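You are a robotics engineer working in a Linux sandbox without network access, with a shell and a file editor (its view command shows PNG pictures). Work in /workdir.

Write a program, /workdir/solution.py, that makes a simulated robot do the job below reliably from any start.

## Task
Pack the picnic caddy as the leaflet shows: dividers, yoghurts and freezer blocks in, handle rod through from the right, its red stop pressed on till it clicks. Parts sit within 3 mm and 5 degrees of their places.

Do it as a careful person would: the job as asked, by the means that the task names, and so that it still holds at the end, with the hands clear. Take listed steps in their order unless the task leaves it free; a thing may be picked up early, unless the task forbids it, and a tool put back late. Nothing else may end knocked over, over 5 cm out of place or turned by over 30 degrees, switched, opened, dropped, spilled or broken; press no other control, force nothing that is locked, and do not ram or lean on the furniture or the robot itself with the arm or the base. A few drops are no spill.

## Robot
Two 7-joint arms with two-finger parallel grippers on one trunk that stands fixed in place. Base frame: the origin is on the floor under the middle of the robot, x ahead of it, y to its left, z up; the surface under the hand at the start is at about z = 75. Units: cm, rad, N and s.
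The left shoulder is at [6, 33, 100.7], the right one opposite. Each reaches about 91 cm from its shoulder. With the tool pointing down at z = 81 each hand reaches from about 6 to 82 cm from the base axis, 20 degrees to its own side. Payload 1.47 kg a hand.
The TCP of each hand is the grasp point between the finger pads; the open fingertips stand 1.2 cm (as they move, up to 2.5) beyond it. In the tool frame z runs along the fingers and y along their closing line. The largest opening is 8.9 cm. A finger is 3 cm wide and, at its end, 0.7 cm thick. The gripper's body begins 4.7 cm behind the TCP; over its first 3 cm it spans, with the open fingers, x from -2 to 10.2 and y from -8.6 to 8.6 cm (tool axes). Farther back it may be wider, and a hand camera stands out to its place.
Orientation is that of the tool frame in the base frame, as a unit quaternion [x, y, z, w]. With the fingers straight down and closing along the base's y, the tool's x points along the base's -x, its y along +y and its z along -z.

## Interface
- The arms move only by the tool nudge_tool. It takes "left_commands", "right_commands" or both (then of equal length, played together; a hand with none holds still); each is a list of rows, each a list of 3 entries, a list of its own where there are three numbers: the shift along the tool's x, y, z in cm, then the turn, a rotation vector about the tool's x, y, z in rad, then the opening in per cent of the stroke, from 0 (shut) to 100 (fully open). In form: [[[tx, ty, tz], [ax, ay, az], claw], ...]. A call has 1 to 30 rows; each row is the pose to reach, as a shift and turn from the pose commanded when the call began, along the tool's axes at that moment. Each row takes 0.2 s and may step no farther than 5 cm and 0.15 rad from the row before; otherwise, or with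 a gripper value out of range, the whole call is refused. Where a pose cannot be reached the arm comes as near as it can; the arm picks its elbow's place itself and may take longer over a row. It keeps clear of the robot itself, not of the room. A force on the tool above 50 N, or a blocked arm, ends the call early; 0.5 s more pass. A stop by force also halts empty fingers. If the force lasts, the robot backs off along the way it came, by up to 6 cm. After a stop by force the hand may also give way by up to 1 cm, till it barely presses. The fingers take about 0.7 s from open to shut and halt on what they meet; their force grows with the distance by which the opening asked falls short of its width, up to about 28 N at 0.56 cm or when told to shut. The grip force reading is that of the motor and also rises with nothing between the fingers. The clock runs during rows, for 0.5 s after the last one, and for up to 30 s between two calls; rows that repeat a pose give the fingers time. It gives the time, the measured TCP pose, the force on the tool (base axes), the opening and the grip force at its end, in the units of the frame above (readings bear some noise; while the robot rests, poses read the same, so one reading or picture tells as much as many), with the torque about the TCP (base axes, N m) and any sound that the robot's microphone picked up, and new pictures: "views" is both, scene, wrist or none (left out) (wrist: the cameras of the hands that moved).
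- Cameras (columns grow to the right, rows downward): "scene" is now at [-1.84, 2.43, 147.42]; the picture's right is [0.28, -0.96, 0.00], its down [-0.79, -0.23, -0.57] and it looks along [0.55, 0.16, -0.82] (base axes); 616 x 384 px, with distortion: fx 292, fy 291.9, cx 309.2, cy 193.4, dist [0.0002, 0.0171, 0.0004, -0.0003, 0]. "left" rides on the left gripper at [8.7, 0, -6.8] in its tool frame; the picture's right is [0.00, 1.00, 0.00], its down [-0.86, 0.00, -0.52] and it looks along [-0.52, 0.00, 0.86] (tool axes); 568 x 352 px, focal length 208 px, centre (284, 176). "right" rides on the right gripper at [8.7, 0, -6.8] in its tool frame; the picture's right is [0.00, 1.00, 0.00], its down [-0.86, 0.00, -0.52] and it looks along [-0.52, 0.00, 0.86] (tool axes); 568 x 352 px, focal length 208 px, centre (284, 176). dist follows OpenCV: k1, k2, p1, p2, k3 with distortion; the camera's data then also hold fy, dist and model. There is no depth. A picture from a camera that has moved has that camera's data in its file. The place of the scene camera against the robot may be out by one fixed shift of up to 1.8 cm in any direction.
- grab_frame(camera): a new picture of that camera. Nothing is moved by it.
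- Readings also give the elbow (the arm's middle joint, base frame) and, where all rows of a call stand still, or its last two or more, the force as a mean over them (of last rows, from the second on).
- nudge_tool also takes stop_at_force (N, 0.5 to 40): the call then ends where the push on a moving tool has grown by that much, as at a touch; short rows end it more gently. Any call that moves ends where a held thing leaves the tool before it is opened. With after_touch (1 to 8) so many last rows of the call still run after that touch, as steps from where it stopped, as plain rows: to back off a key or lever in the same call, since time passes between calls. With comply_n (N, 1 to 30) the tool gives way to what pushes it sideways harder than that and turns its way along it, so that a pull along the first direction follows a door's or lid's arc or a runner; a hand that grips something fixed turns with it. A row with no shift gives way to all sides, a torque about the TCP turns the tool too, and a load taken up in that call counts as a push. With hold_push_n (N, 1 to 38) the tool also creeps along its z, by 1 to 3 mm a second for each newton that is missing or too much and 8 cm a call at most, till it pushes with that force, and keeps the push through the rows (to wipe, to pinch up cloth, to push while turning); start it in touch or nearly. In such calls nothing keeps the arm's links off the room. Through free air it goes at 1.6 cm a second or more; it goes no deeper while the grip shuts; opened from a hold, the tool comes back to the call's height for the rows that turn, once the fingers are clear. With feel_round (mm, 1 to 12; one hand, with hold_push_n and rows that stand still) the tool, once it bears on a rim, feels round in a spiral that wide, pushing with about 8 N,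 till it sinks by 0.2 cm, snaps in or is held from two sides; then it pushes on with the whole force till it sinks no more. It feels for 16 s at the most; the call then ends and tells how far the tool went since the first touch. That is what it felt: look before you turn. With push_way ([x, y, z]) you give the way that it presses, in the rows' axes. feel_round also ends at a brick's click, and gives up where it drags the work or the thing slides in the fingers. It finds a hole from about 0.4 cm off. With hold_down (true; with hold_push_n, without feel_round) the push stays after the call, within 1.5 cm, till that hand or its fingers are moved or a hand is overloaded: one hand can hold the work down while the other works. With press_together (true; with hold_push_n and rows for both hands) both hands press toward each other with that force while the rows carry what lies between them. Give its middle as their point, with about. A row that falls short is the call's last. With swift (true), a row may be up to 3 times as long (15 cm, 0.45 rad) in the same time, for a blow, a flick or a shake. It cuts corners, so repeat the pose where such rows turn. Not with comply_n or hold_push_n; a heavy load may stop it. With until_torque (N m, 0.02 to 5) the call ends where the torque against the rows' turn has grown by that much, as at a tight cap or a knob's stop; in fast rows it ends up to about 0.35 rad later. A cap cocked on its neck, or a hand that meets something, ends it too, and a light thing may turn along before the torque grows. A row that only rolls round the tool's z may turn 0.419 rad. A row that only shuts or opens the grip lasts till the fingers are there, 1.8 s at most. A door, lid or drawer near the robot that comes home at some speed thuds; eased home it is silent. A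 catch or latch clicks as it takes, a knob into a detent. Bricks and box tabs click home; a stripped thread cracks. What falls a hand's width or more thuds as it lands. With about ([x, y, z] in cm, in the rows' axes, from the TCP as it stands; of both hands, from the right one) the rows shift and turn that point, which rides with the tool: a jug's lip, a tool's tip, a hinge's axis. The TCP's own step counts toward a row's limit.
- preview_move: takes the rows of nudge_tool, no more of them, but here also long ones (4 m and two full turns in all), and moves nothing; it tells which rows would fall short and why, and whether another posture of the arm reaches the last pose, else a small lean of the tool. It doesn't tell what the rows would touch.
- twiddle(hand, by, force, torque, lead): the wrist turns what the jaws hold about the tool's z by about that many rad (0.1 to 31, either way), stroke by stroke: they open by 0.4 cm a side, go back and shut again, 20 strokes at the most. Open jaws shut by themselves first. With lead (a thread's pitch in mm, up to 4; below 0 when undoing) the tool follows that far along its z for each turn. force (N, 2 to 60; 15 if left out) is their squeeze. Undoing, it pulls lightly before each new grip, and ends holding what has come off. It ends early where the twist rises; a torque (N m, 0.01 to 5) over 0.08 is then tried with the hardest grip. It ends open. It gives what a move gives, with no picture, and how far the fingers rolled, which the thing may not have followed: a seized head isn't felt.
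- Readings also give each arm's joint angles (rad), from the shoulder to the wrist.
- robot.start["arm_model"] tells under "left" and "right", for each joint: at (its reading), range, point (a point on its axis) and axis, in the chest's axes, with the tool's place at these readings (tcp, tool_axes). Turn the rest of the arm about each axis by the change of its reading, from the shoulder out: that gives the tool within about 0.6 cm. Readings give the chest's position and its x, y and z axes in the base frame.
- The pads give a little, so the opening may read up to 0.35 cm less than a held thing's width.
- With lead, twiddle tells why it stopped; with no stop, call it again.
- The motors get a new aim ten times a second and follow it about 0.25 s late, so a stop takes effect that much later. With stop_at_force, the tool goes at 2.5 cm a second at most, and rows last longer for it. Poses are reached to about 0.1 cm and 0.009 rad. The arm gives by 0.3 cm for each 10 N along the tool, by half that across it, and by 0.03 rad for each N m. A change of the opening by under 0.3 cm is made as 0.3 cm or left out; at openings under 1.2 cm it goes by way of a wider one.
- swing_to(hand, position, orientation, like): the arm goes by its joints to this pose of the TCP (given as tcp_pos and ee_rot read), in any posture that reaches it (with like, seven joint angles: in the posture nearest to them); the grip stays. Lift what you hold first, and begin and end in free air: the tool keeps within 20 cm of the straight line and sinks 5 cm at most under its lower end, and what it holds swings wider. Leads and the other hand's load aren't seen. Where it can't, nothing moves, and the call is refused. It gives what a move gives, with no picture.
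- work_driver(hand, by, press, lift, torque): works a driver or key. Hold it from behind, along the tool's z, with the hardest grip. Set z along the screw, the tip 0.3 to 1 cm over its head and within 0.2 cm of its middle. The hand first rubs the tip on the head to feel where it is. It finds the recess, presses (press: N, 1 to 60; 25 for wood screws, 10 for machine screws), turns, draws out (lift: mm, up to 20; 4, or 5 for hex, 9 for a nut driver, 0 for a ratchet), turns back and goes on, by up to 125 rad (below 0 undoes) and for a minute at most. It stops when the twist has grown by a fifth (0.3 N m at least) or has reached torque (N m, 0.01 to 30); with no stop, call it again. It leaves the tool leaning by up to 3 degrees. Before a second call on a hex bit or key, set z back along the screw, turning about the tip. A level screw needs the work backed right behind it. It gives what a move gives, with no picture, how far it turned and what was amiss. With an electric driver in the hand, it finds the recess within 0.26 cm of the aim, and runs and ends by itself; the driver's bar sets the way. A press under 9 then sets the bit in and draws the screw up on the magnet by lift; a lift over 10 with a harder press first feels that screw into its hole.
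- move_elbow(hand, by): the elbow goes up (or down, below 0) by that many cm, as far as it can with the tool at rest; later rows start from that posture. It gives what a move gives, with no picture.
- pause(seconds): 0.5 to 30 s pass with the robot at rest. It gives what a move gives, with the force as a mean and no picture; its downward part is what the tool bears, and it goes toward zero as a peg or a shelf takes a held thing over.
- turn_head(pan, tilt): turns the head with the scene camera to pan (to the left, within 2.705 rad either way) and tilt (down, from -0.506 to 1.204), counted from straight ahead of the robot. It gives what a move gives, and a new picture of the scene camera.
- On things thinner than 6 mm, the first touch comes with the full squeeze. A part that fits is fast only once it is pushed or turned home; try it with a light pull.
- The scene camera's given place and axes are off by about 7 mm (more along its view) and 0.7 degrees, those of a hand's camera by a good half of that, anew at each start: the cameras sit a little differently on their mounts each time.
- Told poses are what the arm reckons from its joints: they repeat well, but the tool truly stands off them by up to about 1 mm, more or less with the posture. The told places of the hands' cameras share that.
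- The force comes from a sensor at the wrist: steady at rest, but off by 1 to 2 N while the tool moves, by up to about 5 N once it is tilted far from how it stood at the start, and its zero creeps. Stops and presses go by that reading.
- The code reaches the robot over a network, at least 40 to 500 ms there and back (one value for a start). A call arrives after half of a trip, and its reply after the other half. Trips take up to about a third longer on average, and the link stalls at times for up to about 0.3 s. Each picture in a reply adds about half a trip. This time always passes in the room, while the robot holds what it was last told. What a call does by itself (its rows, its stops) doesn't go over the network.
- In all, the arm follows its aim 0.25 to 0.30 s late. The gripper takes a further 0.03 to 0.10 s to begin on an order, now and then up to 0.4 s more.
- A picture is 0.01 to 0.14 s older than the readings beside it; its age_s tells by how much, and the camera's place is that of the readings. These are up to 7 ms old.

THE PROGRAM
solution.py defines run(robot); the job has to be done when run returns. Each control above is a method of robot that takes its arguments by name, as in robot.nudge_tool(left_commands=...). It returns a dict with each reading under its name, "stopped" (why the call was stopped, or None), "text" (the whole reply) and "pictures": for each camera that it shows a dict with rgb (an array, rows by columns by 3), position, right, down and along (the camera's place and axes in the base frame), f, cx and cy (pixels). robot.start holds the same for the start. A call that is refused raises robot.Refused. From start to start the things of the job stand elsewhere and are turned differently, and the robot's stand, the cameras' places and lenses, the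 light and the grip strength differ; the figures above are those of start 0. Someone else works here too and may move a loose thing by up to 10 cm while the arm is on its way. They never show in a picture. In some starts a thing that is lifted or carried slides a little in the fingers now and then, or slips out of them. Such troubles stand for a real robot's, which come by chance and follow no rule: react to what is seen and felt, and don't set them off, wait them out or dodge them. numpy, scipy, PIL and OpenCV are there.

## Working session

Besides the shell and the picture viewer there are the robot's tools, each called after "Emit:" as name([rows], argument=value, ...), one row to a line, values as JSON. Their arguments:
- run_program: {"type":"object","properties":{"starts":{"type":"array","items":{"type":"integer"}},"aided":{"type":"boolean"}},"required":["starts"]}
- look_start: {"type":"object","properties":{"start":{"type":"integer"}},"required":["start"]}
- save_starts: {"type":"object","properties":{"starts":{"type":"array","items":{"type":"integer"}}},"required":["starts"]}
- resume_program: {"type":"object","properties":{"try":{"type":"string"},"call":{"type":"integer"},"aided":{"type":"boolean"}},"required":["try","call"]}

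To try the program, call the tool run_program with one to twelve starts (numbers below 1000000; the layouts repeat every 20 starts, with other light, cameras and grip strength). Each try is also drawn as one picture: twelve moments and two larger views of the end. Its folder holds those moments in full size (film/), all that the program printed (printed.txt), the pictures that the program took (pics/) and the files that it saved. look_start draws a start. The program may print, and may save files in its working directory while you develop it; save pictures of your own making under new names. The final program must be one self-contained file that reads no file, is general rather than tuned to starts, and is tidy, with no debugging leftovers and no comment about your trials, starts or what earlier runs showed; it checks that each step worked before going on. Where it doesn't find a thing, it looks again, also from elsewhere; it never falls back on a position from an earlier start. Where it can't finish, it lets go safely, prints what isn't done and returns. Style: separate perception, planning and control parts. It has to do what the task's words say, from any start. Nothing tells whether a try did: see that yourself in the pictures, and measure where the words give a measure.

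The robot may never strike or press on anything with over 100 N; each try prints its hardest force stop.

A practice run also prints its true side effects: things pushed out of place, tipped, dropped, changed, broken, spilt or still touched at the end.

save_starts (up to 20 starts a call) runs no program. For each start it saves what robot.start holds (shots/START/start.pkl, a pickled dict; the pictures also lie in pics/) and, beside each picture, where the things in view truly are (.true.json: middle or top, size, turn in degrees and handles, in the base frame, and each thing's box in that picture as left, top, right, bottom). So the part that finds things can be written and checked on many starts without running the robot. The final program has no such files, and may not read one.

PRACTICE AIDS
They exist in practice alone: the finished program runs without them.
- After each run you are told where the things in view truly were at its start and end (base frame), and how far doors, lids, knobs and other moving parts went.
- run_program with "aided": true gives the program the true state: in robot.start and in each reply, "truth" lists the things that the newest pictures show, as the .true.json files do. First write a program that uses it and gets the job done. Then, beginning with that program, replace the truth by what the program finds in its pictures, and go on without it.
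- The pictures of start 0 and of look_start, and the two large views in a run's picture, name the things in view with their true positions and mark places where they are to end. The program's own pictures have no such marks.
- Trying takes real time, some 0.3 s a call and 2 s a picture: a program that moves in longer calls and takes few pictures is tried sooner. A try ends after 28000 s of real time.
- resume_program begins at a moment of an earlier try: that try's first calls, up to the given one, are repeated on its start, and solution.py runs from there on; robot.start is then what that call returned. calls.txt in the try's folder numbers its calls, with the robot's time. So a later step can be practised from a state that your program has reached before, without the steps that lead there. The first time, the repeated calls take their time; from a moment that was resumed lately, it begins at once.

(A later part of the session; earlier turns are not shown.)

```bash
cd /workdir && cat src/a_geom.py src/c_fit.py
```

```text
from collections import namedtuple
from functools import lru_cache, partial
from itertools import product

import cv2
import numpy as np
from scipy.linalg import block_diag
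from scipy.ndimage import maximum_filter
from scipy.spatial import ConvexHull
from scipy.spatial.transform import Rotation

# Lengths are in cm and angles in degrees, unless a name or a docstring says otherwise.
# A pose is a 4 x 4 matrix.

# ======================================================================================
# Geometry
# ======================================================================================

X, Y, Z = np.eye(3)


class Trouble(Exception):
    """A step did not work out."""


def unit(v):
    v = np.asarray(v, float)
    return v / np.maximum(np.linalg.norm(v, axis=-1, keepdims=True), 1e-12)


def rotation(vector):
    return Rotation.from_rotvec(np.array(vector, float)).as_matrix()


def rotvec(matrix):
    return Rotation.from_matrix(matrix[:3, :3]).as_rotvec()


def pose(position=(0, 0, 0), matrix=np.eye(3)):
    result = np.eye(4)
    result[:3, :3], result[:3, 3] = matrix[:3, :3], position
    return result


def shift(x=0.0, y=0.0, z=0.0):
    return pose((x, y, z))


def turn(axis, degrees):
    return pose(matrix=rotation(np.radians(degrees) * np.asarray(axis, float)))


def flat(x, y, z, yaw):
    return shift(x, y, z) @ turn(Z, yaw)


def inverse(frame):
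    return pose(-frame[:3, :3].T @ frame[:3, 3], frame[:3, :3].T)


def apply(frame, points):
    return np.asarray(points, float) @ frame[:3, :3].T + frame[:3, 3]


def adjoint(frame):
    """Turns a small shift and turn in a frame's own axes into one in its parent's."""
    axes = frame[:3, :3]
    return np.block([[axes, np.cross(frame[:3, 3], axes.T).T], [np.zeros((3, 3)), axes]])


def moved(frame, offset):
    """The frame shifted along the base's axes."""
    return pose(frame[:3, 3] + offset, frame)


def spun(frame, toward):
    """The frame turned about its z axis till its x axis points toward a direction, as nearly as it can."""
    return frame @ turn(Z, np.degrees(np.arctan2(toward @ frame[:3, 1], toward @ frame[:3, 0])))


def yaw_of(frame):
    return float(np.degrees(np.arctan2(frame[1, 0], frame[0, 0])))


def wrap(angle, period=360.0):
    return (angle + period / 2) % period - period / 2


def angle_between(a, b):
    return float(np.degrees(np.arccos(np.clip(unit(a) @ unit(b), -1, 1))))


def gap(a, b):
    """Distance and angle between two poses."""
    return (float(np.linalg.norm(a[:3, 3] - b[:3, 3])),
            float(np.degrees(np.linalg.norm(rotvec(inverse(a) @ b)))))


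def box(xs, ys, zs):
    return np.array([(x, y, z) for x in xs for y in ys for z in zs], float)


def ring(radius, z, count):
    angles = np.arange(count) * 2 * np.pi / count
    return np.c_[radius * np.cos(angles), radius * np.sin(angles), np.full(count, z)]


def blunt_box(xs, ys, zs, chamfer):
    inner = [np.array(span) + [chamfer, -chamfer] for span in (xs, ys, zs)]
    return np.vstack([box(xs, *inner[1:]), box(inner[0], ys, inner[2]), box(*inner[:2], zs)])


class Solids:
    """A union of convex solids, each given by its corners."""

    def __init__(self, corners):
        self.corners = [np.asarray(c, float) for c in corners]
        hulls = [np.unique(ConvexHull(c).equations.round(5), axis=0) for c in self.corners]
        self.planes = np.tile([0.0, 0, 0, -1], (len(hulls), max(map(len, hulls)), 1))
        for row, hull in zip(self.planes, hulls):
            row[:len(hull)] = hull
        self.normals = self.planes[..., :3].reshape(-1, 3).T.astype('f4')
        self.low, self.high = np.vstack(self.corners).min(0), np.vstack(self.corners).max(0)

    def depth(self, points):
        """Roughly the signed distance of each point from the surface, below 0 inside."""
        heights = (points @ self.normals).reshape(len(points), *self.planes.shape[:2])
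        return (heights + self.planes[..., 3]).max(2).min(1)

    def may_block(self, eye, points):
        """Whether the line from the eye to each point passes through the bounding box."""
        crossings = (np.array([self.low, self.high]) - eye)[:, None] / (points - eye + 1e-9)
        return np.maximum(crossings.min(0).max(1), 0) < np.minimum(crossings.max(0).min(1), 1)

    def blocks(self, eye, points, margin=0.08):
        """Whether the line from the eye to each point passes through a solid."""
        rays = (points - eye).astype('f4')
        rate = (rays @ self.normals).reshape(len(points), *self.planes.shape[:2])
        rate[rate == 0] = 1e-9
        crossing = -(self.planes[..., :3] @ eye + self.planes[..., 3]).astype('f4') / rate
        enter = np.where(rate < 0, crossing, 0).max(2)
        leave = np.where(rate > 0, crossing, 1).min(2)
        length = np.linalg.norm(rays, axis=1)[:, None]
        return ((np.minimum(leave, 1) - np.maximum(enter, 0)) * length > margin).any(1)


class Shape(Solids):
    """Solids together with points along the edges that a camera can see."""

    def __init__(self, corners, spacing=0.4, rims=(), profile=None):
        super().__init__(corners)
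        self.profile, self.spacing = profile, spacing
        found = [] if profile is not None else [self._sharp_edges()]
        for radius, frame in rims:
            circle = ring(radius, 0, max(16, int(2 * np.pi * radius / spacing)))
            found.append((apply(frame, circle), unit(np.cross(Z, circle)) @ frame[:3, :3].T))
        self.points, self.tangents = (np.vstack(part) for part in zip(*found))
        hoops = [ring(radius, z, 8) for a, b in zip(profile or [], (profile or [])[1:])
                 for radius, z in np.linspace(a, b, 2 + int((b[1] - a[1]) / 1.2))[1:-1]]
        self.skeleton = np.vstack([self.points, *self.corners, *hoops])

    def _sharp_edges(self):
        points, tangents = [], []
        for corners in self.corners:
            hull = ConvexHull(corners)
            for face, neighbours in enumerate(hull.neighbors):
                for other in neighbours[neighbours > face]:
                    if hull.equations[face, :3] @ hull.equations[other, :3] < 0.999:
                        a, b = corners[np.intersect1d(hull.simplices[face], hull.simplices[other])]
                        count = max(1, round(np.linalg.norm(b - a) / self.spacing))
                        points.append(a + np.outer((np.arange(count) + 0.5) / count, b - a))
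                        tangents.append(np.tile(unit(b - a), (count, 1)))
        points, tangents = np.vstack(points), np.vstack(tangents)
        across = unit(np.cross(tangents, [0.31, 0.57, 0.76]))
        filled = np.mean([self.depth(points + 0.02 * (c * across + s * np.cross(tangents, across))) < 0
                          for c, s, _ in ring(1, 0, 20)], axis=0)
        return points[filled < 0.42], tangents[filled < 0.42]

    def edges(self, eye):
        """Edge points and their tangents, with the outline of a round shape seen from the eye."""
        points, tangents = [self.points], [self.tangents]
        profile = self.profile or []
        for (r0, z0), (r1, z1) in zip(profile, profile[1:]):
            if z1 - z0 < 0.3:
                continue
            cosine = (r0 + (r1 - r0) / (z1 - z0) * (eye[2] - z0)) / max(np.hypot(*eye[:2]), 1e-6)
            if abs(cosine) >= 1:
                continue
            count = max(1, round((z1 - z0) / self.spacing))
            for side in (-1, 1):
                angle = np.arctan2(eye[1], eye[0]) + side * np.arccos(cosine)
                out = np.array([np.cos(angle), np.sin(angle), 0])
                a, b = r0 * out + z0 * Z, r1 * out + z1 * Z
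                points.append(a + np.outer((np.arange(count) + 0.5) / count, b - a))
                tangents.append(np.tile(unit(b - a), (count, 1)))
        return np.vstack(points), np.vstack(tangents)


def turned_shape(profile, rims, spacing):
    """A shape that is round about its z axis, from (radius, height) pairs."""
    slices = [np.vstack([ring(r0, z0, 16), ring(r1, z1, 16)])
              for (r0, z0), (r1, z1) in zip(profile, profile[1:]) if z1 > z0]
    circles = [(profile[i][0], shift(z=profile[i][1])) for i in rims]
    return Shape(slices, spacing, circles, profile)


# ======================================================================================
# Perception: cameras and model fitting
# ======================================================================================

HANDS = ('left', 'right')
OPPONENT = np.array([[0.33, 0.34, 0.33], [0.8, -0.8, 0.0], [0.4, 0.4, -0.8]], 'f4')

# Hue and its tolerance, then the least and the greatest depth of colour, against the table's white.
TINTS = {
    'tray': (150, 30, 0.07, 0.28),
    'caddy': (-63, 9, 0.27, 0.75),
    'label': (-130, 30, 0.14, 1.0),
    'short divider': (-72, 10, 0.14, 0.40),
    'long divider': (-72, 10, 0.14, 0.40),
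    'freezer block': (148, 16, 0.28, 2.0),
    'grape yoghurt': (24, 38, 0.14, 2.0),
    'orange yoghurt': (-57, 15, 0.22, 2.0),
    'rod': (-43, 12, 0.22, 0.65),
    'stop': (-6, 12, 0.5, 2.0),
}


class Mount:
    """What is known of one camera: the error of its told place, and its colour cast."""

    def __init__(self, spread):
        self.error = np.eye(4)
        self.spread = np.array(spread, float)
        self.gains = np.ones(3, 'f4')


class View:
    """One picture, with the camera's pose and the state of both hands."""

    def __init__(self, name, picture, mount, tools, openings, elbows):
        self.name, self.mount, self.tools = name, mount, tools
        self.rgb = np.asarray(picture['rgb'])
        axes = np.array([picture[key] for key in ('right', 'down', 'along')], float).T
        self.told = pose(picture['position'], Rotation.from_matrix(axes).as_matrix())
        self.focal = np.array([picture['f'], picture.get('fy', picture['f'])], float)
        self.centre = np.array([picture['cx'], picture['cy']], float) - 0.5
        if picture.get('dist') is not None:
            lens = np.array([[self.focal[0], 0, self.centre[0]], [0, self.focal[1], self.centre[1]], [0, 0, 1]])
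            self.rgb = cv2.undistort(self.rgb, lens, np.array(picture['dist'], float))
        self.size = np.array(self.rgb.shape[1::-1])
        self.colours = self.rgb.astype('f4') @ OPPONENT.T
        self.wobble, self.likenesses = np.eye(4), {}
        self.arms = [(arm_solids(tools[hand], openings[hand], elbows[hand], hand != name), tools[hand])
                     for hand in HANDS]

    @property
    def camera(self):
        return self.told @ self.mount.error @ self.wobble

    def project(self, points):
        """Pixels of points in the base frame, and whether they fall inside the picture."""
        local = apply(inverse(self.camera), points)
        pixels = local[..., :2] / np.maximum(local[..., 2:], 0.1) * self.focal + self.centre
        inside = (local[..., 2] > 1) & ((pixels > 3) & (pixels < self.size - 4)).all(-1)
        return pixels, inside

    def rays(self, pixels):
        local = (np.asarray(pixels, float) - self.centre) / self.focal
        return np.concatenate([local, np.ones_like(local[..., :1])], -1) @ self.camera[:3, :3].T

    def likeness(self, kind):
        """How much each pixel has the colour of a kind of thing, from 0 to 1."""
        if kind not in self.likenesses:
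            logs = np.log(cv2.GaussianBlur(self.rgb.astype('f4'), (0, 0), 0.7) * self.mount.gains + 12)
            red, blue = logs[..., 0] - logs[..., 1], logs[..., 2] - logs[..., 1]
            hue, tolerance, least, greatest = TINTS[kind]
            depth = np.hypot(red, blue)
            margins = ((tolerance - np.abs(wrap(np.degrees(np.arctan2(blue, red)) - hue))) / 6,
                       (depth - least) / 0.05, (greatest - depth) / 0.1)
            self.likenesses[kind] = np.clip(np.minimum.reduce(margins) + 0.5, 0, 1)
        return self.likenesses[kind]

    def on_level(self, pixels, height):
        """Where the pixels' rays meet a horizontal plane."""
        rays, eye = self.rays(pixels), self.camera[:3, 3]
        return eye + rays * ((height - eye[2]) / np.minimum(rays[..., 2:], -1e-3))


class Body:
    """A thing with a pose: in the base frame, a hand's tool frame or another body's frame."""

    def __init__(self, kind, frame, carrier=None):
        self.kind, self.shape, self.pose, self.carrier = kind, SHAPES[kind], frame, carrier
        self.origin = frame
        self.support, self.tint, self.shown = 0.0, 0.0, False
        self.doubts, self.corrections = 0, 0

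    def at(self, tools=None):
        """The pose in the base frame, with the hands at these poses."""
        if self.carrier in HANDS:
            return tools[self.carrier] @ self.pose
        return self.carrier.at(tools) @ self.pose if self.carrier else self.pose

    def stiffness(self, spread):
        """Inverse covariance in the body's axes, of a spread in its carrier's axes.

        A held body turns about the pads, any other about its own origin. A round one keeps its spin.
        """
        pivot = PAD_MIDDLE if self.carrier in HANDS else self.pose[:3, 3]
        rates = adjoint(shift(*-pivot) @ self.pose) / spread[:, None]
        return rates.T @ rates + np.diag([0, 0, 0, 0, 0, 1e7 * bool(self.shape.profile)])


def sample(image, pixels, method=cv2.INTER_LINEAR):
    pixels = pixels.astype('f4')
    return cv2.remap(image, pixels[..., 0], pixels[..., 1], method)


def holder(body):
    """The hand that carries a body, if any."""
    return holder(body.carrier) if isinstance(body.carrier, Body) else body.carrier


def hidden(view, points, others, margin=0.08):
    """Which points in the base frame lie behind an arm or one of the bodies."""
    result = np.zeros(len(points), bool)
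    eye = view.camera[:3, 3]
    for solids, frame in view.arms + [(body.shape, body.at(view.tools)) for body in others]:
        back = inverse(frame)
        local_eye, local = apply(back, eye), apply(back, points)
        near = ~result & solids.may_block(local_eye, local)
        if near.any():
            result[near] = solids.blocks(local_eye, local[near], margin)
    return result


class Trace:
    """The edge points of a body that one view shows."""

    def __init__(self, view, body, others):
        self.view, self.body = view, body
        frame, eye = body.at(view.tools), view.camera[:3, 3]
        local_eye = apply(inverse(frame), eye)
        points, tangents = body.shape.edges(local_eye)
        keep = view.project(apply(frame, points))[1]
        keep[keep] = ~body.shape.blocks(local_eye, points[keep])
        points, tangents = points[keep], tangents[keep]
        rays = points - local_eye
        sideways = unit(np.cross(rays, tangents)) * np.linalg.norm(rays, axis=1)[:, None] / view.focal[0]
        keep = np.abs((unit(rays) * tangents).sum(1)) < 0.97
        for offset in (-2, 2):
            keep &= ~hidden(view, apply(frame, points + offset * sideways), others, 0.3)
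        covered = [body.shape.blocks(local_eye, local_eye + 3 * (rays + offset * sideways), 0.0)
                   for offset in (-0.7, 0.7)]
        tangents = np.where((covered[1] & ~covered[0])[:, None], -tangents, tangents)
        self.points, self.tangents = points[keep], tangents[keep]
        self.outline = (covered[0] != covered[1])[keep]

    def place(self):
        """Camera-frame points, pixels and pixel normals, which point outward on the outline."""
        view = self.view
        frame = inverse(view.camera) @ self.body.at(view.tools)
        local = apply(frame, self.points)
        normals = unit(np.cross(local, self.tangents @ frame[:3, :3].T)[:, :2])
        return local, local[:, :2] / local[:, 2:] * view.focal + view.centre, normals, frame

    def measure(self, reach):
        """Look along each normal for the edge; keep where it is and how distinct."""
        _, pixels, normals, _ = self.place()
        step = 0.5 if reach < 5 else 1.0
        offsets = np.arange(-np.ceil(reach / step) - 2, np.ceil(reach / step) + 3) * step
        along = normals[:, ::-1] * [1, -1]
        profile = 0
        for tap in (-1.2, 0, 1.2):
            at = ((pixels + tap * along)[:, None] + offsets[:, None] * normals[:, None]).astype('f4')
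            profile = profile + cv2.remap(self.view.colours, at[..., 0], at[..., 1], cv2.INTER_CUBIC,
                                          borderMode=cv2.BORDER_REPLICATE) / 3
        slope = np.linalg.norm(profile[:, 2:] - profile[:, :-2], axis=2) / (2 * step)
        before, middle, after = slope[:, :-2], slope[:, 1:-1], slope[:, 2:]
        peaks = np.where((middle >= before) & (middle > after), middle, 0)
        best = (peaks * np.exp(-0.5 * (offsets[2:-2] / (0.6 * reach)) ** 2)).argmax(1)
        a, b, c = (values[np.arange(len(best)), best] for values in (before, peaks, after))
        found = offsets[2:-2][best] + step * np.clip(0.5 * (a - c) / np.minimum(a - 2 * b + c, -1e-6), -0.5, 0.5)
        self.targets = pixels + found[:, None] * normals
        self.strength = b ** 2 / (b ** 2 + 8.0 ** 2)

    def linearise(self):
        """Residuals in pixels, and their rates for a small motion of the body and of the camera."""
        local, pixels, normals, frame = self.place()
        lateral = normals * self.view.focal / local[:, 2:]
        rate = np.c_[lateral, -(lateral * local[:, :2]).sum(1) / local[:, 2]]
        turned = rate @ frame[:3, :3]
        return (((self.targets - pixels) * normals).sum(1),
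                np.c_[turned, np.cross(self.points, turned)], -np.c_[rate, np.cross(local, rate)])


def spreads(x, y, z, about_x, about_y, about_z):
    return np.array([x, y, z, *np.radians([about_x, about_y, about_z])])


VIEW_WOBBLE = spreads(0.05, 0.05, 0.05, 0.1, 0.1, 0.1)
LEAST_SUPPORT, AMPLE_SUPPORT = 0.55, 0.92


def fit(views, free, others=(), mounts=(), reaches=(4, 3, 2, 2, 1.5)):
    """Move bodies, and camera mounts, till the bodies' edges lie on those in the views.

    free maps each body to how far it may be from its present pose, along and about its
    carrier's axes. Each body's support becomes the share of its outline that was found in place,
    or less where its colour is lacking.
    """
    slots = ([(body, 'pose', body.stiffness(spread)) for body, spread in free.items()]
             + [(mount, 'error', np.diag(mount.spread ** -2)) for mount in mounts]
             + [(view, 'wobble', np.diag(VIEW_WOBBLE ** -2)) for view in views])
    index = {id(owner): np.arange(6 * i, 6 * i + 6) for i, (owner, _, _) in enumerate(slots)}
    for view in views:
        view.wobble = np.eye(4)
    origins = [np.eye(4) if field == 'error' else getattr(owner, field) for owner, field, _ in slots]
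    stiffness = block_diag(*[block for _, _, block in slots])
    everything = list(dict.fromkeys([*free, *others]))
    for reach in reaches:
        traces = [Trace(view, body, [other for other in everything if other is not body])
                  for view in views for body in free]
        traces = [trace for trace in traces if len(trace.points) > 3]
        for trace in traces:
            trace.measure(reach)
        for scale in (0.6 * reach, 0.3 * reach, 0.25 * reach):
            strays = [inverse(origin) @ getattr(owner, field) for origin, (owner, field, _) in zip(origins, slots)]
            matrix = stiffness.copy()
            vector = -stiffness @ np.concatenate([np.r_[stray[:3, 3], rotvec(stray)] for stray in strays])
            for trace in traces:
                residual, by_body, by_camera = trace.linearise()
                weight = trace.strength * np.where(trace.outline, 1.0, 0.4) / (1 + (residual / scale) ** 2)
                terms = [(trace.body, by_body), (trace.view, by_camera), (trace.view.mount, by_camera),
                         (trace.body.carrier, by_body @ adjoint(inverse(trace.body.pose)))]
                columns = np.concatenate([index[id(owner)] for owner, _ in terms if id(owner) in index])
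                rates = np.hstack([rate for owner, rate in terms if id(owner) in index])
                matrix[np.ix_(columns, columns)] += rates.T @ (weight[:, None] * rates)
                vector[columns] += rates.T @ (weight * residual)
            for (owner, field, _), step in zip(slots, np.linalg.solve(matrix, vector).reshape(-1, 6)):
                setattr(owner, field, getattr(owner, field) @ pose(step[:3], rotation(step[3:])))
    for body in free:
        own = [trace for trace in traces if trace.body is body]
        body.tint, body.shown = tint(own), sum(trace.outline.sum() for trace in own) > 20
        body.support = support(own) * min(1.0, 0.4 + 4 * body.tint)
    return traces


def runs_lengthwise(shape, tangents):
    return np.abs(tangents[:, np.argmax(shape.high - shape.low)]) > 0.8


def tint(traces):
    """The share of the pixels just inside an outline that have the body's colour."""
    total, count = 0.0, 1e-6
    for trace in traces:
        _, pixels, normals, _ = trace.place()
        total += sample(trace.view.likeness(trace.body.kind), (pixels - 2 * normals)[None])[0] @ trace.outline
        count += trace.outline.sum()
    return float(total / count)


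def support(traces):
    """The share of an outline that was found in place.

    Its ends count as much as its long sides, and each view about as much as any other.
    """
    total, weight = 0.0, 1e-6
    for trace in traces:
        hits = (np.abs(trace.linearise()[0]) < 1.0) & (trace.strength > 0.15)
        lengthwise = runs_lengthwise(trace.body.shape, trace.tangents)
        for group in (hits[trace.outline & lengthwise], hits[trace.outline & ~lengthwise]):
            total += group.sum() / (len(group) + 15)
            weight += len(group) / (len(group) + 15)
    return float(total / weight)


def merit(body):
    """How well a fitted body's outline and colour agree with the views; standing on its head is less likely."""
    return body.support + 0.5 * body.tint - 0.05 * (body.pose[2, 2] < -0.9 and not holder(body))


def edge_maps(view, blur):
    """For each of eight directions, how distinct an edge across it lies within so many pixels."""
    colours = cv2.GaussianBlur(view.colours, (0, 0), 0.8)
    across, down = (cv2.Sobel(colours, -1, dx, 1 - dx, scale=0.125) for dx in (1, 0))
    whole = (across ** 2 + down ** 2).sum(2) + 1e-6
    maps = []
    for c, s, _ in ring(1, 0, 16)[:8]:
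        share = ((c * across + s * down) ** 2).sum(2)
        maps.append(cv2.dilate((share / (share + 5.0 ** 2) * (share / whole) ** 3).astype('f4'),
                               np.ones((2 * blur + 1,) * 2)))
    return np.array(maps)


def scan(views, body, others, count=3):
    """The likeliest poses of a body that slid and turned a little: on the table, or between the pads."""
    plane = shift(*PAD_MIDDLE) @ turn(X, 90) if body.carrier in HANDS else pose(body.pose[:3, 3])
    in_plane = inverse(plane) @ body.pose
    radius = np.linalg.norm(apply(in_plane, body.shape.skeleton)[:, :2], axis=1).max()
    spins = body.shape.profile and abs(in_plane[2, 2]) > 0.95
    angles = np.linspace(-24, 24, 2 * round(1.7 * radius) + 1) if not spins else [0.0]
    slides = np.stack(np.meshgrid(*[np.linspace(-2, 2, 21)] * 2, [0], indexing='ij'), -1).reshape(-1, 3)
    scores = np.zeros((len(angles), len(slides)))
    for view in views:
        trace, frame = Trace(view, body, others), body.at(view.tools) @ inverse(in_plane)
        if trace.outline.sum() < 10:
            continue
        maps = edge_maps(view, int(np.ceil(0.1 * view.focal[0] / gap(frame, view.camera)[0])))
        points, tangents = trace.points[trace.outline], trace.tangents[trace.outline]
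        lengthwise = runs_lengthwise(body.shape, tangents)
        weights = 1 / (np.where(lengthwise, lengthwise.sum(), (~lengthwise).sum()) + 15)
        for row, angle in zip(scores, angles):
            turned = frame @ turn(Z, angle) @ in_plane
            ways = view.project(apply(turned, points + 0.1 * tangents))[0] - view.project(apply(turned, points))[0]
            directions = np.round(np.arctan2(ways[:, 0], -ways[:, 1]) * 8 / np.pi).astype(int) % 8
            pixels, inside = view.project(apply(turned, points) + (slides @ frame[:3, :3].T)[:, None])
            columns, lines = np.moveaxis(np.where(inside[..., None], pixels.round(), 0).astype(int), -1, 0)
            row += (maps[directions, lines, columns] * inside) @ weights
    scores = scores.reshape(len(angles), 21, 21)
    peaks = np.argwhere(scores >= maximum_filter(scores, 5))
    return [plane @ shift(*slides[21 * i + j]) @ turn(Z, angles[k]) @ in_plane
            for k, i, j in sorted(peaks, key=lambda peak: -scores[tuple(peak)])[:count]]


def apparent_shift(views, body, frame):
    """By how many pixels a body would move in the views, at the most, if it had another pose."""
    change = inverse(body.pose) @ frame
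    points = [body.shape.low * Z, body.shape.high * Z] if body.shape.profile else np.vstack(body.shape.corners)
    shifts = [0.0]
    for view in views:
        (a, inside), (b, _) = (view.project(apply(body.at(view.tools) @ t, points)) for t in (np.eye(4), change))
        shifts += list(np.linalg.norm(a - b, axis=1)[inside])
    return max(shifts)


def try_around(views, body, origin, others, spread, margin):
    """Fit a body anew from the likeliest poses near one. A pose elsewhere has to look different, and better by a margin."""
    first = body.pose
    fits = [(merit(body) + margin, body.pose, body.support, body.tint)]
    body.pose = origin
    for body.pose in scan(views, body, others):
        fit(views, {body: spread}, others, reaches=(4, 3, 2, 1.5))
        same = np.less(gap(first, body.pose), (0.5, 3)).all()
        if body.shown and (same or apparent_shift(views, body, first) > 3):
            fits.append((merit(body) + margin * same, body.pose, body.support, body.tint))
    _, body.pose, body.support, body.tint = max(fits, key=lambda option: option[0])
    body.shown = True
```

```bash
cd /workdir && cat src/d_find.py dev/hooks.py dev/drop.py dev/cfg.py; sed -n 195,262p runs/023_start50/notes.txt | cut -c1-220
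```

```text
# ======================================================================================
# Perception: finding things by their colour and shape
# ======================================================================================

YAW_STEPS = {'tray': 3, 'caddy': 5, 'short divider': 6, 'long divider': 3, 'rod': 2.5}
ON_A_TRAY = ('freezer block', 'grape yoghurt', 'orange yoghurt', 'short divider')
UPSIDE_DOWN = turn(X, 180)
RESTING = spreads(0.6, 0.6, 0.04, 0.2, 0.2, 4)
PROPPED = spreads(0.6, 0.6, 0.6, 4, 4, 4)


def pixel_grid(view):
    return np.stack(np.meshgrid(*map(np.arange, view.size)), -1)


def balance_white(view):
    """Take the camera's colour cast from the bright, nearly grey pixels at the table's level."""
    spots = view.on_level(pixel_grid(view)[::3, ::3], TABLE_TOP)
    colours = view.rgb[::3, ::3][(np.abs(spots[..., :2] - [42, 15]) < [20, 50]).all(-1)].astype('f4')
    colours = colours[(colours.max(1) < 250) & (colours.min(1) > 0.8 * colours.max(1))]
    if len(colours) > 100:
        colours = colours[colours.sum(1) >= np.median(colours.sum(1))]
        view.mount.gains = np.median(colours.mean(1, keepdims=True) / colours, axis=0)


def free_range(view, kind, known):
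    """For each pixel, how far it sees before a known body; 0 on the arms, and on bodies with the kind's colour."""
    ranges, eye = np.full(view.rgb.shape[:2], 500, 'f4'), view.camera[:3, 3]
    things = [(*arm, True) for arm in view.arms]
    things += [(body.shape, body.at(view.tools), body.kind == kind) for body in known if body.kind != 'tray']
    for solids, frame, masked in things:
        own = np.full_like(ranges, 500)
        pieces = [apply(frame, corners) for corners in solids.corners]
        for reach, points in sorted(((np.linalg.norm(p - eye, axis=1).max(), p) for p in pieces), key=lambda p: -p[0]):
            if (apply(inverse(view.camera), points)[:, 2] > 0.5).all():
                cv2.fillConvexPoly(own, cv2.convexHull(view.project(points)[0].round().astype(np.int32)), reach)
        covered = own < 500
        if masked or view.likeness(kind)[covered].sum() > 0.12 * covered.sum():
            own[covered] = 0
        ranges = np.minimum(ranges, own)
    for cover in ON_A_TRAY if kind == 'tray' else ():
        ranges[view.likeness(cover) > 0.5] = 0
    return cv2.erode(ranges, np.ones((3, 3)))


class Evidence:
    """How much the views speak for a kind of thing at points in space; 0.2 where they don't see."""

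    def __init__(self, kind, views, known):
        self.kind = kind
        self.layers = [(view, np.dstack([view.likeness(kind), free_range(view, kind, known)])) for view in views]

    def __call__(self, points):
        like, seen = 0.005, 0.025
        for view, image in self.layers:
            pixels, inside = view.project(points)
            colour, free = np.moveaxis(sample(image, pixels, cv2.INTER_NEAREST), -1, 0)
            distance = np.linalg.norm(points - view.camera[:3, 3], axis=-1)
            weight = inside * (distance < free) * (30 / distance) ** 2
            like, seen = like + weight * colour, seen + weight
        return like / seen

    def score(self, frame):
        points, weights = probes(SHAPES[self.kind], frame)
        return float(self(points[None])[0] @ weights)


def attitudes(kind, fallen):
    """The ways, up to a half turn, in which a kind of thing stands or lies."""
    if kind == 'rod' or fallen:
        tipped = turn(X if 'divider' in kind else Y, 90)
        return [turn(Z, yaw) @ tipped for yaw in np.arange(0, 180, YAW_STEPS.get(kind, 12))]
    if kind == 'freezer block':
        return [turn(Z, yaw) for yaw in range(0, 90, 10)]
    return [turn(Z, yaw) for yaw in np.arange(0, 180, YAW_STEPS.get(kind, 180))]


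@lru_cache(None)
def filling(shape, count):
    """Points inside a shape. They crowd toward its ends, which alone tell where it lies along its length."""
    points = shape.low + (shape.high - shape.low) * np.random.default_rng(0).beta(0.6, 0.6, (8000, 3))
    return points[shape.depth(points) < 0][:count]


def probes(shape, frame, cell=0.4):
    """Points inside a shape at a pose, and points just beside it, with the weights that make a score of their colour."""
    inside = filling(shape, round(400 * cell ** 1.5 + 50))
    beside, random = inside.copy(), np.random.default_rng(0)
    axes = np.argsort(np.abs(frame[2, :3]))
    for index, point in enumerate(beside):
        axis, side = axes[index % 2], index % 4 // 2 * 2 - 1
        point[axis] = side * (shape.high[axis] + random.uniform(1, 3.5) * cell)
    return apply(frame, np.vstack([inside, beside])), np.repeat([1, -0.7], len(inside)) / len(inside)


def at_rest(shape, attitude):
    """The pose in which a shape that is turned so rests on the level 0."""
    return moved(attitude, -apply(attitude, np.vstack(shape.corners))[:, 2].min() * Z)


def candidates(evidence, area, count, fallen=False, floor=TABLE_TOP):
    """The likeliest poses, with their scores, at rest on a floor within an area that is given by its corners."""
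    kind = evidence.kind
    shape, cell = SHAPES[kind], 0.8 if kind in ('tray', 'caddy') else 0.4
    rim = int(np.linalg.norm(np.maximum(-shape.low, shape.high)[:2 if kind == 'tray' else 3]) / cell) + 8
    xs, ys = (np.arange(low - rim * cell, high + rim * cell, cell) for low, high in zip(*area))
    grid = np.stack(np.meshgrid(xs, ys, [floor], indexing='ij'), -1)[:, :, 0]

    @lru_cache(None)
    def level(height):
        return evidence(grid + (TRAY_FLOOR + height * cell) * Z)

    def score_map(frame):
        points, weights = probes(shape, frame, cell)
        return sum(weight * level(k)[rim + i:len(xs) - rim + i, rim + j:len(ys) - rim + j]
                   for (i, j, k), weight in zip(np.round(points / cell).astype(int), weights))

    frames = [at_rest(shape, attitude) for attitude in attitudes(kind, fallen)]
    scores = np.array([score_map(frame) for frame in frames])
    best = scores.max(0)
    peaks = np.argwhere((best >= cv2.dilate(best, np.ones((7, 7)))) & (best > max(0.15, 0.4 * best.max())))
    peaks = sorted(peaks, key=lambda peak: -best[tuple(peak)])[:count]
    return [(float(best[i, j]), moved(frames[scores[:, i, j].argmax()], grid[rim + i, rim + j])) for i, j in peaks]


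def leaning(evidence, frame):
    """The score and the pose, near a given one and at any slant, that has a shape most in its colour."""
    random, points = np.random.default_rng(0), filling(SHAPES[evidence.kind], 120) @ frame[:3, :3].T
    mean, spread = np.zeros(6), np.diag(spreads(1.2, 1.2, 1.5, 20, 20, 12) ** 2)
    for _ in range(20):
        draws = random.multivariate_normal(mean, spread, 200)
        placed = points @ Rotation.from_rotvec(-draws[:, 3:]).as_matrix() + (frame[:3, 3] + draws[:, :3])[:, None]
        scores = (evidence(placed) * (placed[..., 2] > TABLE_TOP)).mean(1) - 0.03 * (draws[:, 3:] ** 2).sum(1)
        best = draws[np.argsort(-scores)[:30]]
        mean, spread = best.mean(0), 0.6 * np.cov(best.T) + 0.4 * spread
    return float(scores.max()), pose(frame[:3, 3] + mean[:3], rotation(mean[3:]) @ frame[:3, :3])


def floor_under(frame, known):
    """The height of the tray or the table under a pose."""
    on_tray = any((np.abs(apply(inverse(body.pose), frame[:3, 3])) < body.shape.high)[:2].all()
                  for body in known if body.kind == 'tray')
    return TABLE_TOP + TRAY_FLOOR * on_tray


def overlap(body, others):
    """Whether a body takes up room that one of the others has."""
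    points = apply(body.at(), filling(body.shape, 150))
    return any(np.mean(other.shape.depth(apply(inverse(other.at()), points)) < 0) > 0.06
               for other in others if other.kind != 'tray' and not holder(other))


def variants(kind, frame):
    """Poses that the colour alone hardly tells from a given one."""
    frames = [frame]
    if kind == 'freezer block':
        frames += [frame @ turn(Z, 30), frame @ turn(Z, -30)]
    if kind == 'rod':
        frames += [moved(frame, ROD_CRADLE * Z)]
    if kind in ('rod', 'stop') or frame[2, 2] < 0.7:
        frames += [frame @ UPSIDE_DOWN for frame in frames]
    return frames


def best_fit(kind, frame, views, known, spread):
    """The body that fits the views best, of those at about a pose."""
    bodies = [Body(kind, variant) for variant in variants(kind, frame)]
    near = sorted(views, key=lambda view: -fame(view, bodies[0]))[:4]
    for body in bodies:
        fit(near, {body: spread}, known, reaches=(8, 5, 3, 2))
        if 0.4 < body.support < AMPLE_SUPPORT and ('divider' in kind or not stands(body.origin)):
            try_around(near, body, body.origin if spread is PROPPED else body.pose, known, spread, 0.0)
        if not stands(body.pose):
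            fit(near, {body: PROPPED}, known)
            lowest = min(apply(body.pose, body.shape.skeleton), key=lambda point: point[2])
            sunk = floor_under(pose(lowest), known) - lowest[2]
            if sunk > 0.2:
                body.pose = moved(body.pose, sunk * Z)
                fit(near, {body: RESTING}, known)
    return max(bodies, key=merit)


def choose(evidence, frames, views, known, count, spread):
    """Fit a body at each of some poses; gives the best of those that are clearly seen and clear of each other."""
    bodies = [best_fit(evidence.kind, frame, views, known, spread) for frame in frames]
    totals = [merit(body) + evidence.score(body.pose) for body in bodies]
    found = []
    for index in np.argsort(totals)[::-1]:
        if totals[index] > 1.25 and len(found) < count and not overlap(bodies[index], known + found):
            found.append(bodies[index])
    return found


def grounded(frame, known):
    """A pose that was found at the table's level, raised onto the tray if it lies over one."""
    return moved(frame, (floor_under(frame, known) - TABLE_TOP) * Z)


def find(kind, views, area, known, count):
    """Up to count further bodies of a kind that rest in the usual way within an area."""
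    evidence = Evidence(kind, views, known)
    frames = [grounded(frame, known) for _, frame in candidates(evidence, area, count + 2)]
    return choose(evidence, frames, views, known, count, RESTING)


def find_fallen(kind, views, floors, known, count):
    """Up to count further bodies of a kind that lie or lean anyhow; floors pairs areas with their heights."""
    evidence = Evidence(kind, views, known)
    seeds = [seed for (area, floor), fallen in product(floors, (False, True))
             for seed in candidates(evidence, area, count + 1, fallen, floor)]
    frames = [grounded(frame, known) for frame in best_of(seeds, count + 3)]
    frames = frames[:count + 1] + best_of([leaning(evidence, frame) for frame in frames], count + 1)
    return choose(evidence, frames, views, known, count, PROPPED)


def best_of(scored, count):
    return [frame for _, frame in sorted(scored, key=lambda pair: -pair[0])[:count]]


def fame(view, body):
    """How large and how whole a view would show a body."""
    frame = body.at(view.tools)
    inside = view.project(apply(frame, body.shape.skeleton))[1]
    return inside.mean() / np.linalg.norm(frame[:3, 3] - view.camera[:3, 3])


def stands(frame):
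    return abs(frame[2, 2]) > 0.97


# ---- development hooks ----
import pickle, time, traceback, json, sys
np.set_printoptions(precision=2, suppress=True, linewidth=200)
KINDS = {'picnic caddy': 'caddy', 'short divider': 'short divider', 'long divider': 'long divider', 'freezer block': 'freezer block',
         'grape yoghurt': 'grape yoghurt', 'orange yoghurt': 'orange yoghurt', 'handle rod': 'rod', 'red end stop': 'stop'}
_print = print
def note(*a):
    with open('notes.txt', 'a') as f: _print(SPY.n, round(SPY.clock), *a, file=f)
def print(*a):
    note('PRINT', *a)
    if sys.exc_info()[0] and sys.exc_info()[0] is not Trouble: note(traceback.format_exc()); _print('EXC', sys.exc_info()[0].__name__)
    if a not in SAID: _print(f'[{SPY.n}]', *[str(x)[:130] for x in a])
    SAID.add(a)
SAID = set()
class Spy:
    def __init__(s, robot): s.r = robot; s.start = robot.start; s.Refused = robot.Refused; s.n = 0; s.truth = robot.start.get('truth'); s.clock = 0
    def __getattr__(s, name):
        def call(**kw):
            s.n += 1
            r = getattr(s.r, name)(**kw)
            if r.get('truth'): s.truth = r['truth']
            s.clock = r.get('clock', s.clock)
            if 'left_elbow' in r:
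                with open('log.txt', 'a') as f: _print(s.n, name, r['clock'], {k: v for k, v in kw.items() if 'commands' not in k}, *[(h[0].upper(), len(kw.get(h + '_commands', [])), r[h + '_tcp_pos'], r[h + '_elbow'], r[h + '_joint angles'][6], r[h + '_opening'], r[h + '_wrist_force']) for h in HANDS if h + '_commands' in kw or kw.get('hand') == h], 'STOP' if r['stopped'] else '', file=f)
            for ln in r.get('text', '').splitlines():
                if not ln.startswith(('clock', 'left_', 'right_', 'chest', 'head', 'left joints', 'right joints')) and 'as much as was asked' not in ln and name not in ('grab_frame', 'move_elbow'): note('   !', name, ln[:300], '| heard:', r.get('heard'))
            return r
        return call
SPY = None
_view = Pilot.view
def view(self, camera, pictures):
    v = _view(self, camera, pictures); v.n = SPY.n; v.truth = SPY.truth
    d = dict(cam=camera, rgb=cv2.imencode('.png', v.rgb)[1], told=v.told, focal=v.focal, centre=v.centre, tools=v.tools, openings=self.openings, elbows=self.elbows, truth=SPY.truth, error=v.mount.error, gains=v.mount.gains,
             bodies=[(b.kind, b.at(v.tools), holder(b), b.carrier is self.table.caddy) for b in self.table.bodies], clock=SPY.clock)
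    pickle.dump(d, open('v%04d.pkl' % v.n, 'wb'))
    return v
Pilot.view = view
_fit = fit
def fit(views, free, *a, **k):
    tr = _fit(views, free, *a, **k)
    for v in views: v.traces = [(t.place()[1], t.linearise()[0], t.strength) for t in tr if t.view is v]
    return tr
def overlay(views):
    for v in views:
        s = 2
        im = cv2.resize(v.rgb[..., ::-1], None, fx=s, fy=s, interpolation=cv2.INTER_CUBIC).copy()
        for t in getattr(v, 'traces', []):
            for p, e, st in zip(*t):
                c = (0, 0, 0) if st < .15 else (0, 255, 0) if abs(e) < .5 else (0, 255, 255) if abs(e) < 1 else (0, 0, 255)
                cv2.circle(im, tuple(np.round(((p + .5) * s - .5) * 8).astype(int)), 6, c, -1, cv2.LINE_AA, 3)
        cv2.imwrite('o%04d.jpg' % v.n, im if v.name == 'scene' else im[::-1, ::-1], [1, 85])
def true_error(b, views):
    T = [t for v in views for t in v.truth or [] if any(n in t['name'] and k == b.kind for n, k in KINDS.items())]
    if not T: return ''
    p = b.at(views[-1].tools)[:3, 3] + 7.85 * Z * (b.kind == 'caddy')
    t = min(T, key=lambda t: np.linalg.norm(p - t['centre']))
    return f"err{(p - t['centre']).round(2)} tilt {t['tilt']}"
_confirm = Table.confirm
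def confirm(self, views, *bodies):
    before = [b.pose for b in bodies]
    out = _confirm(self, views, *bodies)
    for v in views:
        tr = [t for t in (Trace(v, b, [o for o in self.bodies if o is not b]) for b in bodies) if len(t.points) > 3]
        for t in tr: t.measure(1.5)
        v.traces = [(t.place()[1], t.linearise()[0], t.strength) for t in tr]
    overlay(views)
    note('  see', '+'.join(v.name[0] for v in views), *[f"| {b.kind}{'@' + b.carrier[0] if b.carrier in HANDS else ''} s{b.support:.2f}{'' if b.shown else '?'} d{gap(p, b.pose)[0]:.2f}/{gap(p, b.pose)[1]:.1f} {true_error(b, views)}" for p, b in zip(before, bodies)])
    return out
Table.confirm = confirm
def wrap_method(cls, name, after=None, before=None):
    f = getattr(cls, name)
    def g(self, *a, **k):
        if before: before(self, *a, **k)
        r = f(self, *a, **k)
        if after: after(self, r, *a, **k)
        return r
    setattr(cls, name, g)
wrap_method(Job, 'attempt', before=lambda s, name, step: note('STEP', name))
wrap_method(Job, 'recover', before=lambda s: note('RECOVER'))
wrap_method(Table, 'calibrate', after=lambda s, r, views, scene: (overlay(views + [scene]), note('calibrated', s.missing(), 'caddy', s.caddy.pose[:2, 3], round(yaw_of(s.caddy.pose)), *[f'| {b.kind[:6]} {true_error(b, [scene])}' for b in s.bodies[2:]])))
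wrap_method(Table, 'forget', before=lambda s, p, tools: note('FORGET', p.kind, p.at(tools)[:3, 3]))
wrap_method(Table, 'rest', after=lambda s, r, p, f: note('  rest', p.kind, 'in caddy' if p.carrier else '', p.pose[:3, 3], p.pose[:3, 2], round(p.support, 2)) if s.caddy.support and SPY.n > 40 else 0)
wrap_method(Pilot, 'close_on', after=lambda s, r, w, o: note('  grip', w.hand, w.part.kind, 'asked', round(s.asked[w.hand], 2), 'got', s.openings[w.hand], s.state[w.hand + '_grip_force']))
wrap_method(Pilot, 'feel', after=lambda s, r, hand, goal, force, step=0: note('  feel', hand, force, r, 'short', (s.tools[hand] - goal)[:3, 3], s.force(hand)))
wrap_method(Pilot, 'advance_both', after=lambda s, r, way: note('  both', round(way, 2), s.force('left'), s.force('right'), s.tools['left'][:3, 3], s.tools['right'][:3, 3], s.clicked))
def noted(fn):
    def g(table, parts, *a):
        t0 = time.time(); c, w = fn(table, parts, *a)
        note('  plan', parts[0].kind, round(c, 2), *([w.hand, w.part.at()[:3, 3], 'tool z', (w.part.at() @ w.grip)[:3, 2], 'grip', w.grip[:3, 3], 'yaw', round(lean_and_yaw(w.part.at() @ w.grip)[1]), 'open', round(w.opening, 2)] if w else []), f'{time.time() - t0:.1f}s')
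        return c, w
    return g
plan_fetch, plan_lift = noted(plan_fetch), noted(plan_lift)
_plan_handover = plan_handover
def plan_handover(*a):
    t0 = time.time(); r = _plan_handover(*a); note('  handover', round(r[0], 2), r[1][:3, 2], r[2][:3, 3], r[2][:3, 2], f'{time.time() - t0:.1f}s'); return r
_plan_turn = plan_turn
def plan_turn(table, goal, lift):
    r = _plan_turn(table, goal, lift); note('  turn', round(r[0], 2), r[1].hand, r[1].grip[:3, 3], 'to', goal[:2, 3]); return r
_run = run
def run(robot):
    global SPY
    SPY = Spy(robot)
    try: _run(SPY)
    except Exception: note(traceback.format_exc()); _print('CRASH', traceback.format_exc()[-200:])
    _print('calls', SPY.n, 'clock', round(SPY.clock))

# ---- development: emulated slips ----
DROP = dict(kinds=None, p=0.6, most=4, skip=())
RNG = np.random.default_rng(int(time.time()))
_pick = Pilot.pick
DROPS = []
def pick(self, way, lift=2.5):
    _pick(self, way, lift)
    hand, part = way.hand, way.part
    fresh = not any(k == part.kind and n == len([p for p in self.table.of_kind(k) if p.carrier is self.table.caddy]) for k, n in DROPS)
    if lift < 2 or not fresh or len(DROPS) >= DROP['most'] or not any(k in part.kind for k in DROP['kinds']) or RNG.random() > DROP['p']: return
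    DROPS.append((part.kind, len([p for p in self.table.of_kind(part.kind) if p.carrier is self.table.caddy])))
    t = self.tools[hand]; h = RNG.uniform(0.5, 5); a = RNG.uniform(0, 6.28); tilt = RNG.uniform(*DROP.get('tilt', (0, 22)))
    goal = pose(t[:3, 3] + h * Z, turn((np.cos(a), np.sin(a), 0), tilt) @ t)
    note('DROP', part.kind, round(h, 1), round(tilt))
    self.go(hand, goal); asked = self.asked[hand]
    self.grip(hand, self.openings[hand] + 1.6); self.go(hand, moved(goal, 5 * Z)); self.grip(hand, asked)
    self.check_hold(hand)
Pilot.pick = pick
_steps = Job.steps
Job.steps = lambda s: [st for st in _steps(s) if not any(k in st[0] for k in DROP['skip'])]
DROP.update(kinds=('yoghurt','block'), p=0.7, most=3, skip=('divider','rod','stop'), tilt=(10,28))
237 376    ! nudge_tool stops so far: 1, the hardest at 56 N | heard: None
239 376   see l+r | caddy s0.97 d0.01/0.0 err[-0.02  0.02  0.09] tilt 0 | short divider@l s0.77 d0.03/0.6 err[-6.05 -0.73  0.12] tilt 1
240 378    ! nudge_tool stops so far: 1, the hardest at 56 N | heard: None
242 378   see l+r | caddy s0.97 d0.01/0.0 err[-0.02  0.03  0.08] tilt 0 | short divider@l s0.77 d0.14/0.7 err[-5.97 -0.76  0.06] tilt 1
243 380    ! nudge_tool stops so far: 1, the hardest at 56 N | heard: None
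245 380   see l+r | caddy s0.98 d0.01/0.0 err[-0.02  0.03  0.09] tilt 0 | short divider@l s0.74 d0.07/0.2 err[-5.89 -0.77  0.08] tilt 1
246 382    ! nudge_tool stops so far: 1, the hardest at 56 N | heard: None
247 384    ! nudge_tool stops so far: 1, the hardest at 56 N | heard: None
247 384   feel left 3 True short [ 0.06 -0.01  0.67] [-0.4  0.7  0.3]
248 385    ! nudge_tool stops so far: 1, the hardest at 56 N | heard: None
250 385   see l+r | caddy s0.98 d0.01/0.0 err[-0.03  0.02  0.09] tilt 0 | short divider@l s0.76 d0.06/0.2 err[-5.85 -0.77  0.07] tilt 1
251 387    ! nudge_tool stops so far: 1, the hardest at 56 N | heard: None
253 387   see l+r | caddy s0.97 d0.02/0.0 err[-0.01  0.02  0.1 ] tilt 0 | short divider@l s0.72 d0.10/1.2 err[-5.87 -0.79  0.21] tilt 1
254 389    ! nudge_tool stops so far: 1, the hardest at 56 N | heard: None
256 389   see l+r | caddy s0.98 d0.03/0.0 err[-0.03  0.02  0.09] tilt 0 | short divider@l s0.75 d0.03/0.5 err[-5.9  -0.78  0.  ] tilt 1
257 391    ! nudge_tool stops so far: 1, the hardest at 56 N | heard: None
258 393    ! nudge_tool stops so far: 1, the hardest at 56 N | heard: None
258 393   feel left 3 True short [0.01 0.01 0.62] [-0.3  0.5 -0.1]
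259 394    ! nudge_tool stops so far: 1, the hardest at 56 N | heard: None
259 394 PRINT put in the short divider: it does not go into its grooves
259 394 RECOVER
260 396    ! nudge_tool stops so far: 1, the hardest at 56 N | heard: None
263 396   see s+l+r | caddy s0.97 d0.01/0.0 err[-0.02  0.03  0.08] tilt 0
263 396   see s+l+r | orange yoghurt s0.99 d0.08/0.0 err[-0.04 -0.02 -0.01] tilt 0 | orange yoghurt s0.99 d0.05/0.0 err[-0.08 -0.02 -0.01] tilt 0 | orange yoghurt s0.98 d0.18/0.0 err[-0.11 -0.04 -0.  ] tilt 0 | grape yog
264 401    ! nudge_tool stops so far: 1, the hardest at 56 N | heard: None
265 403    ! nudge_tool stops so far: 1, the hardest at 56 N | heard: None
267 403   see l+r | caddy s0.95 d0.02/0.0 err[-0.02  0.04  0.08] tilt 0 | short divider@l s0.67 d0.08/0.6 err[-5.91 -0.7   0.04] tilt 1
268 407    ! nudge_tool stops so far: 1, the hardest at 56 N | heard: None
268 407   feel left 6 False short [ 0.    0.05 -0.04] [-0.1  0.3 -0.5]
270 407   see l+r | caddy s0.97 d0.02/0.0 err[-0.04  0.04  0.08] tilt 0 | short divider@l s0.65 d0.09/0.3 err[-5.85 -0.78  0.01] tilt 1
271 409    ! nudge_tool stops so far: 1, the hardest at 56 N | heard: None
273 409   see l+r | caddy s0.97 d0.01/0.0 err[-0.03  0.05  0.09] tilt 0 | short divider@l s0.75 d0.19/1.1 err[-5.74 -0.75 -0.11] tilt 0
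274 411    ! nudge_tool stops so far: 1, the hardest at 56 N | heard: None
276 411   see l+r | caddy s0.96 d0.02/0.0 err[-0.01  0.05  0.09] tilt 0 | short divider@l s0.76 d0.33/1.7 err[-5.46 -0.76 -0.03] tilt 1
277 413    ! nudge_tool stops so far: 1, the hardest at 56 N | heard: None
278 415    ! nudge_tool stops so far: 1, the hardest at 56 N | heard: None
278 415   feel left 3 True short [ 0.01 -0.01  0.72] [-0.5  0.3  0.3]
279 416    ! nudge_tool stops so far: 1, the hardest at 56 N | heard: None
281 416   see l+r | caddy s0.96 d0.02/0.0 err[-0.02  0.04  0.09] tilt 0 | short divider@l s0.75 d0.13/0.7 err[-5.36 -0.68  0.06] tilt 2
282 418    ! nudge_tool stops so far: 1, the hardest at 56 N | heard: None
284 418   see l+r | caddy s0.97 d0.01/0.0 err[-0.03  0.04  0.09] tilt 0 | short divider@l s0.72 d0.10/1.3 err[-5.33 -0.67  0.  ] tilt 3
285 420    ! nudge_tool stops so far: 1, the hardest at 56 N | heard: None
287 420   see l+r | caddy s0.96 d0.01/0.0 err[-0.02  0.04  0.09] tilt 0 | short divider@l s0.73 d0.11/1.5 err[-5.3  -0.69 -0.04] tilt 4
288 422    ! nudge_tool stops so far: 1, the hardest at 56 N | heard: None
289 424    ! nudge_tool stops so far: 1, the hardest at 56 N | heard: None
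289 424   feel left 3 True short [-0.01  0.    0.81] [-0.3  0.7  0. ]
290 425    ! nudge_tool stops so far: 1, the hardest at 56 N | heard: None
292 425   see l+r | caddy s0.97 d0.01/0.0 err[-0.02  0.05  0.1 ] tilt 0 | short divider@l s0.71 d0.16/2.9 err[-5.17 -0.68 -0.03] tilt 6
293 427    ! nudge_tool stops so far: 1, the hardest at 56 N | heard: None
295 427   see l+r | caddy s0.97 d0.02/0.0 err[-0.01  0.04  0.1 ] tilt 0 | short divider@l s0.70 d0.12/1.3 err[-5.27 -0.72  0.1 ] tilt 8
296 429    ! nudge_tool stops so far: 1, the hardest at 56 N | heard: None
298 429   see l+r | caddy s0.97 d0.02/0.0 err[-0.01  0.05  0.09] tilt 0 | short divider@l s0.73 d0.53/0.8 err[-5.73 -0.73  0.15] tilt 9
299 431    ! nudge_tool stops so far: 1, the hardest at 56 N | heard: None
300 433    ! nudge_tool stops so far: 1, the hardest at 56 N | heard: None
300 433   feel left 3 True short [0.03 0.01 0.94] [-0.5  0.8  0.8]
301 434    ! nudge_tool stops so far: 1, the hardest at 56 N | heard: None
303 434   see l+r | caddy s0.96 d0.01/0.0 err[-0.01  0.05  0.09] tilt 0 | short divider@l s0.67 d0.07/0.3 err[-5.66 -0.75  0.2 ] tilt 9
304 436    ! nudge_tool stops so far: 1, the hardest at 56 N | heard: None
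306 436   see l+r | caddy s0.96 d0.01/0.0 err[-0.02  0.04  0.1 ] tilt 0 | short divider@l s0.66 d0.13/0.9 err[-5.62 -0.76  0.08] tilt 9
307 438    ! nudge_tool stops so far: 1, the hardest at 56 N | heard: None
309 438   see l+r | caddy s0.95 d0.00/0.0 err[-0.02  0.04  0.1 ] tilt 0 | short divider@l s0.66 d0.10/0.5 err[-5.69 -0.67 -0.  ] tilt 9
310 440    ! nudge_tool stops so far: 1, the hardest at 56 N | heard: None
311 442    ! nudge_tool stops so far: 1, the hardest at 56 N | heard: None
311 442   feel left 3 True short [ 0.03 -0.04  0.86] [-0.3  0.5  0.4]
312 443    ! nudge_tool stops so far: 1, the hardest at 56 N | heard: None
314 443   see l+r | caddy s0.95 d0.01/0.0 err[-0.02  0.03  0.09] tilt 0 | short divider@l s0.65 d0.34/0.3 err[-5.36 -0.68  0.14] tilt 10
315 445    ! nudge_tool stops so far: 1, the hardest at 56 N | heard: None
317 445   see l+r | caddy s0.95 d0.01/0.0 err[-0.02  0.04  0.1 ] tilt 0 | short divider@l s0.67 d0.12/1.4 err[-5.28 -0.65  0.06] tilt 11
```

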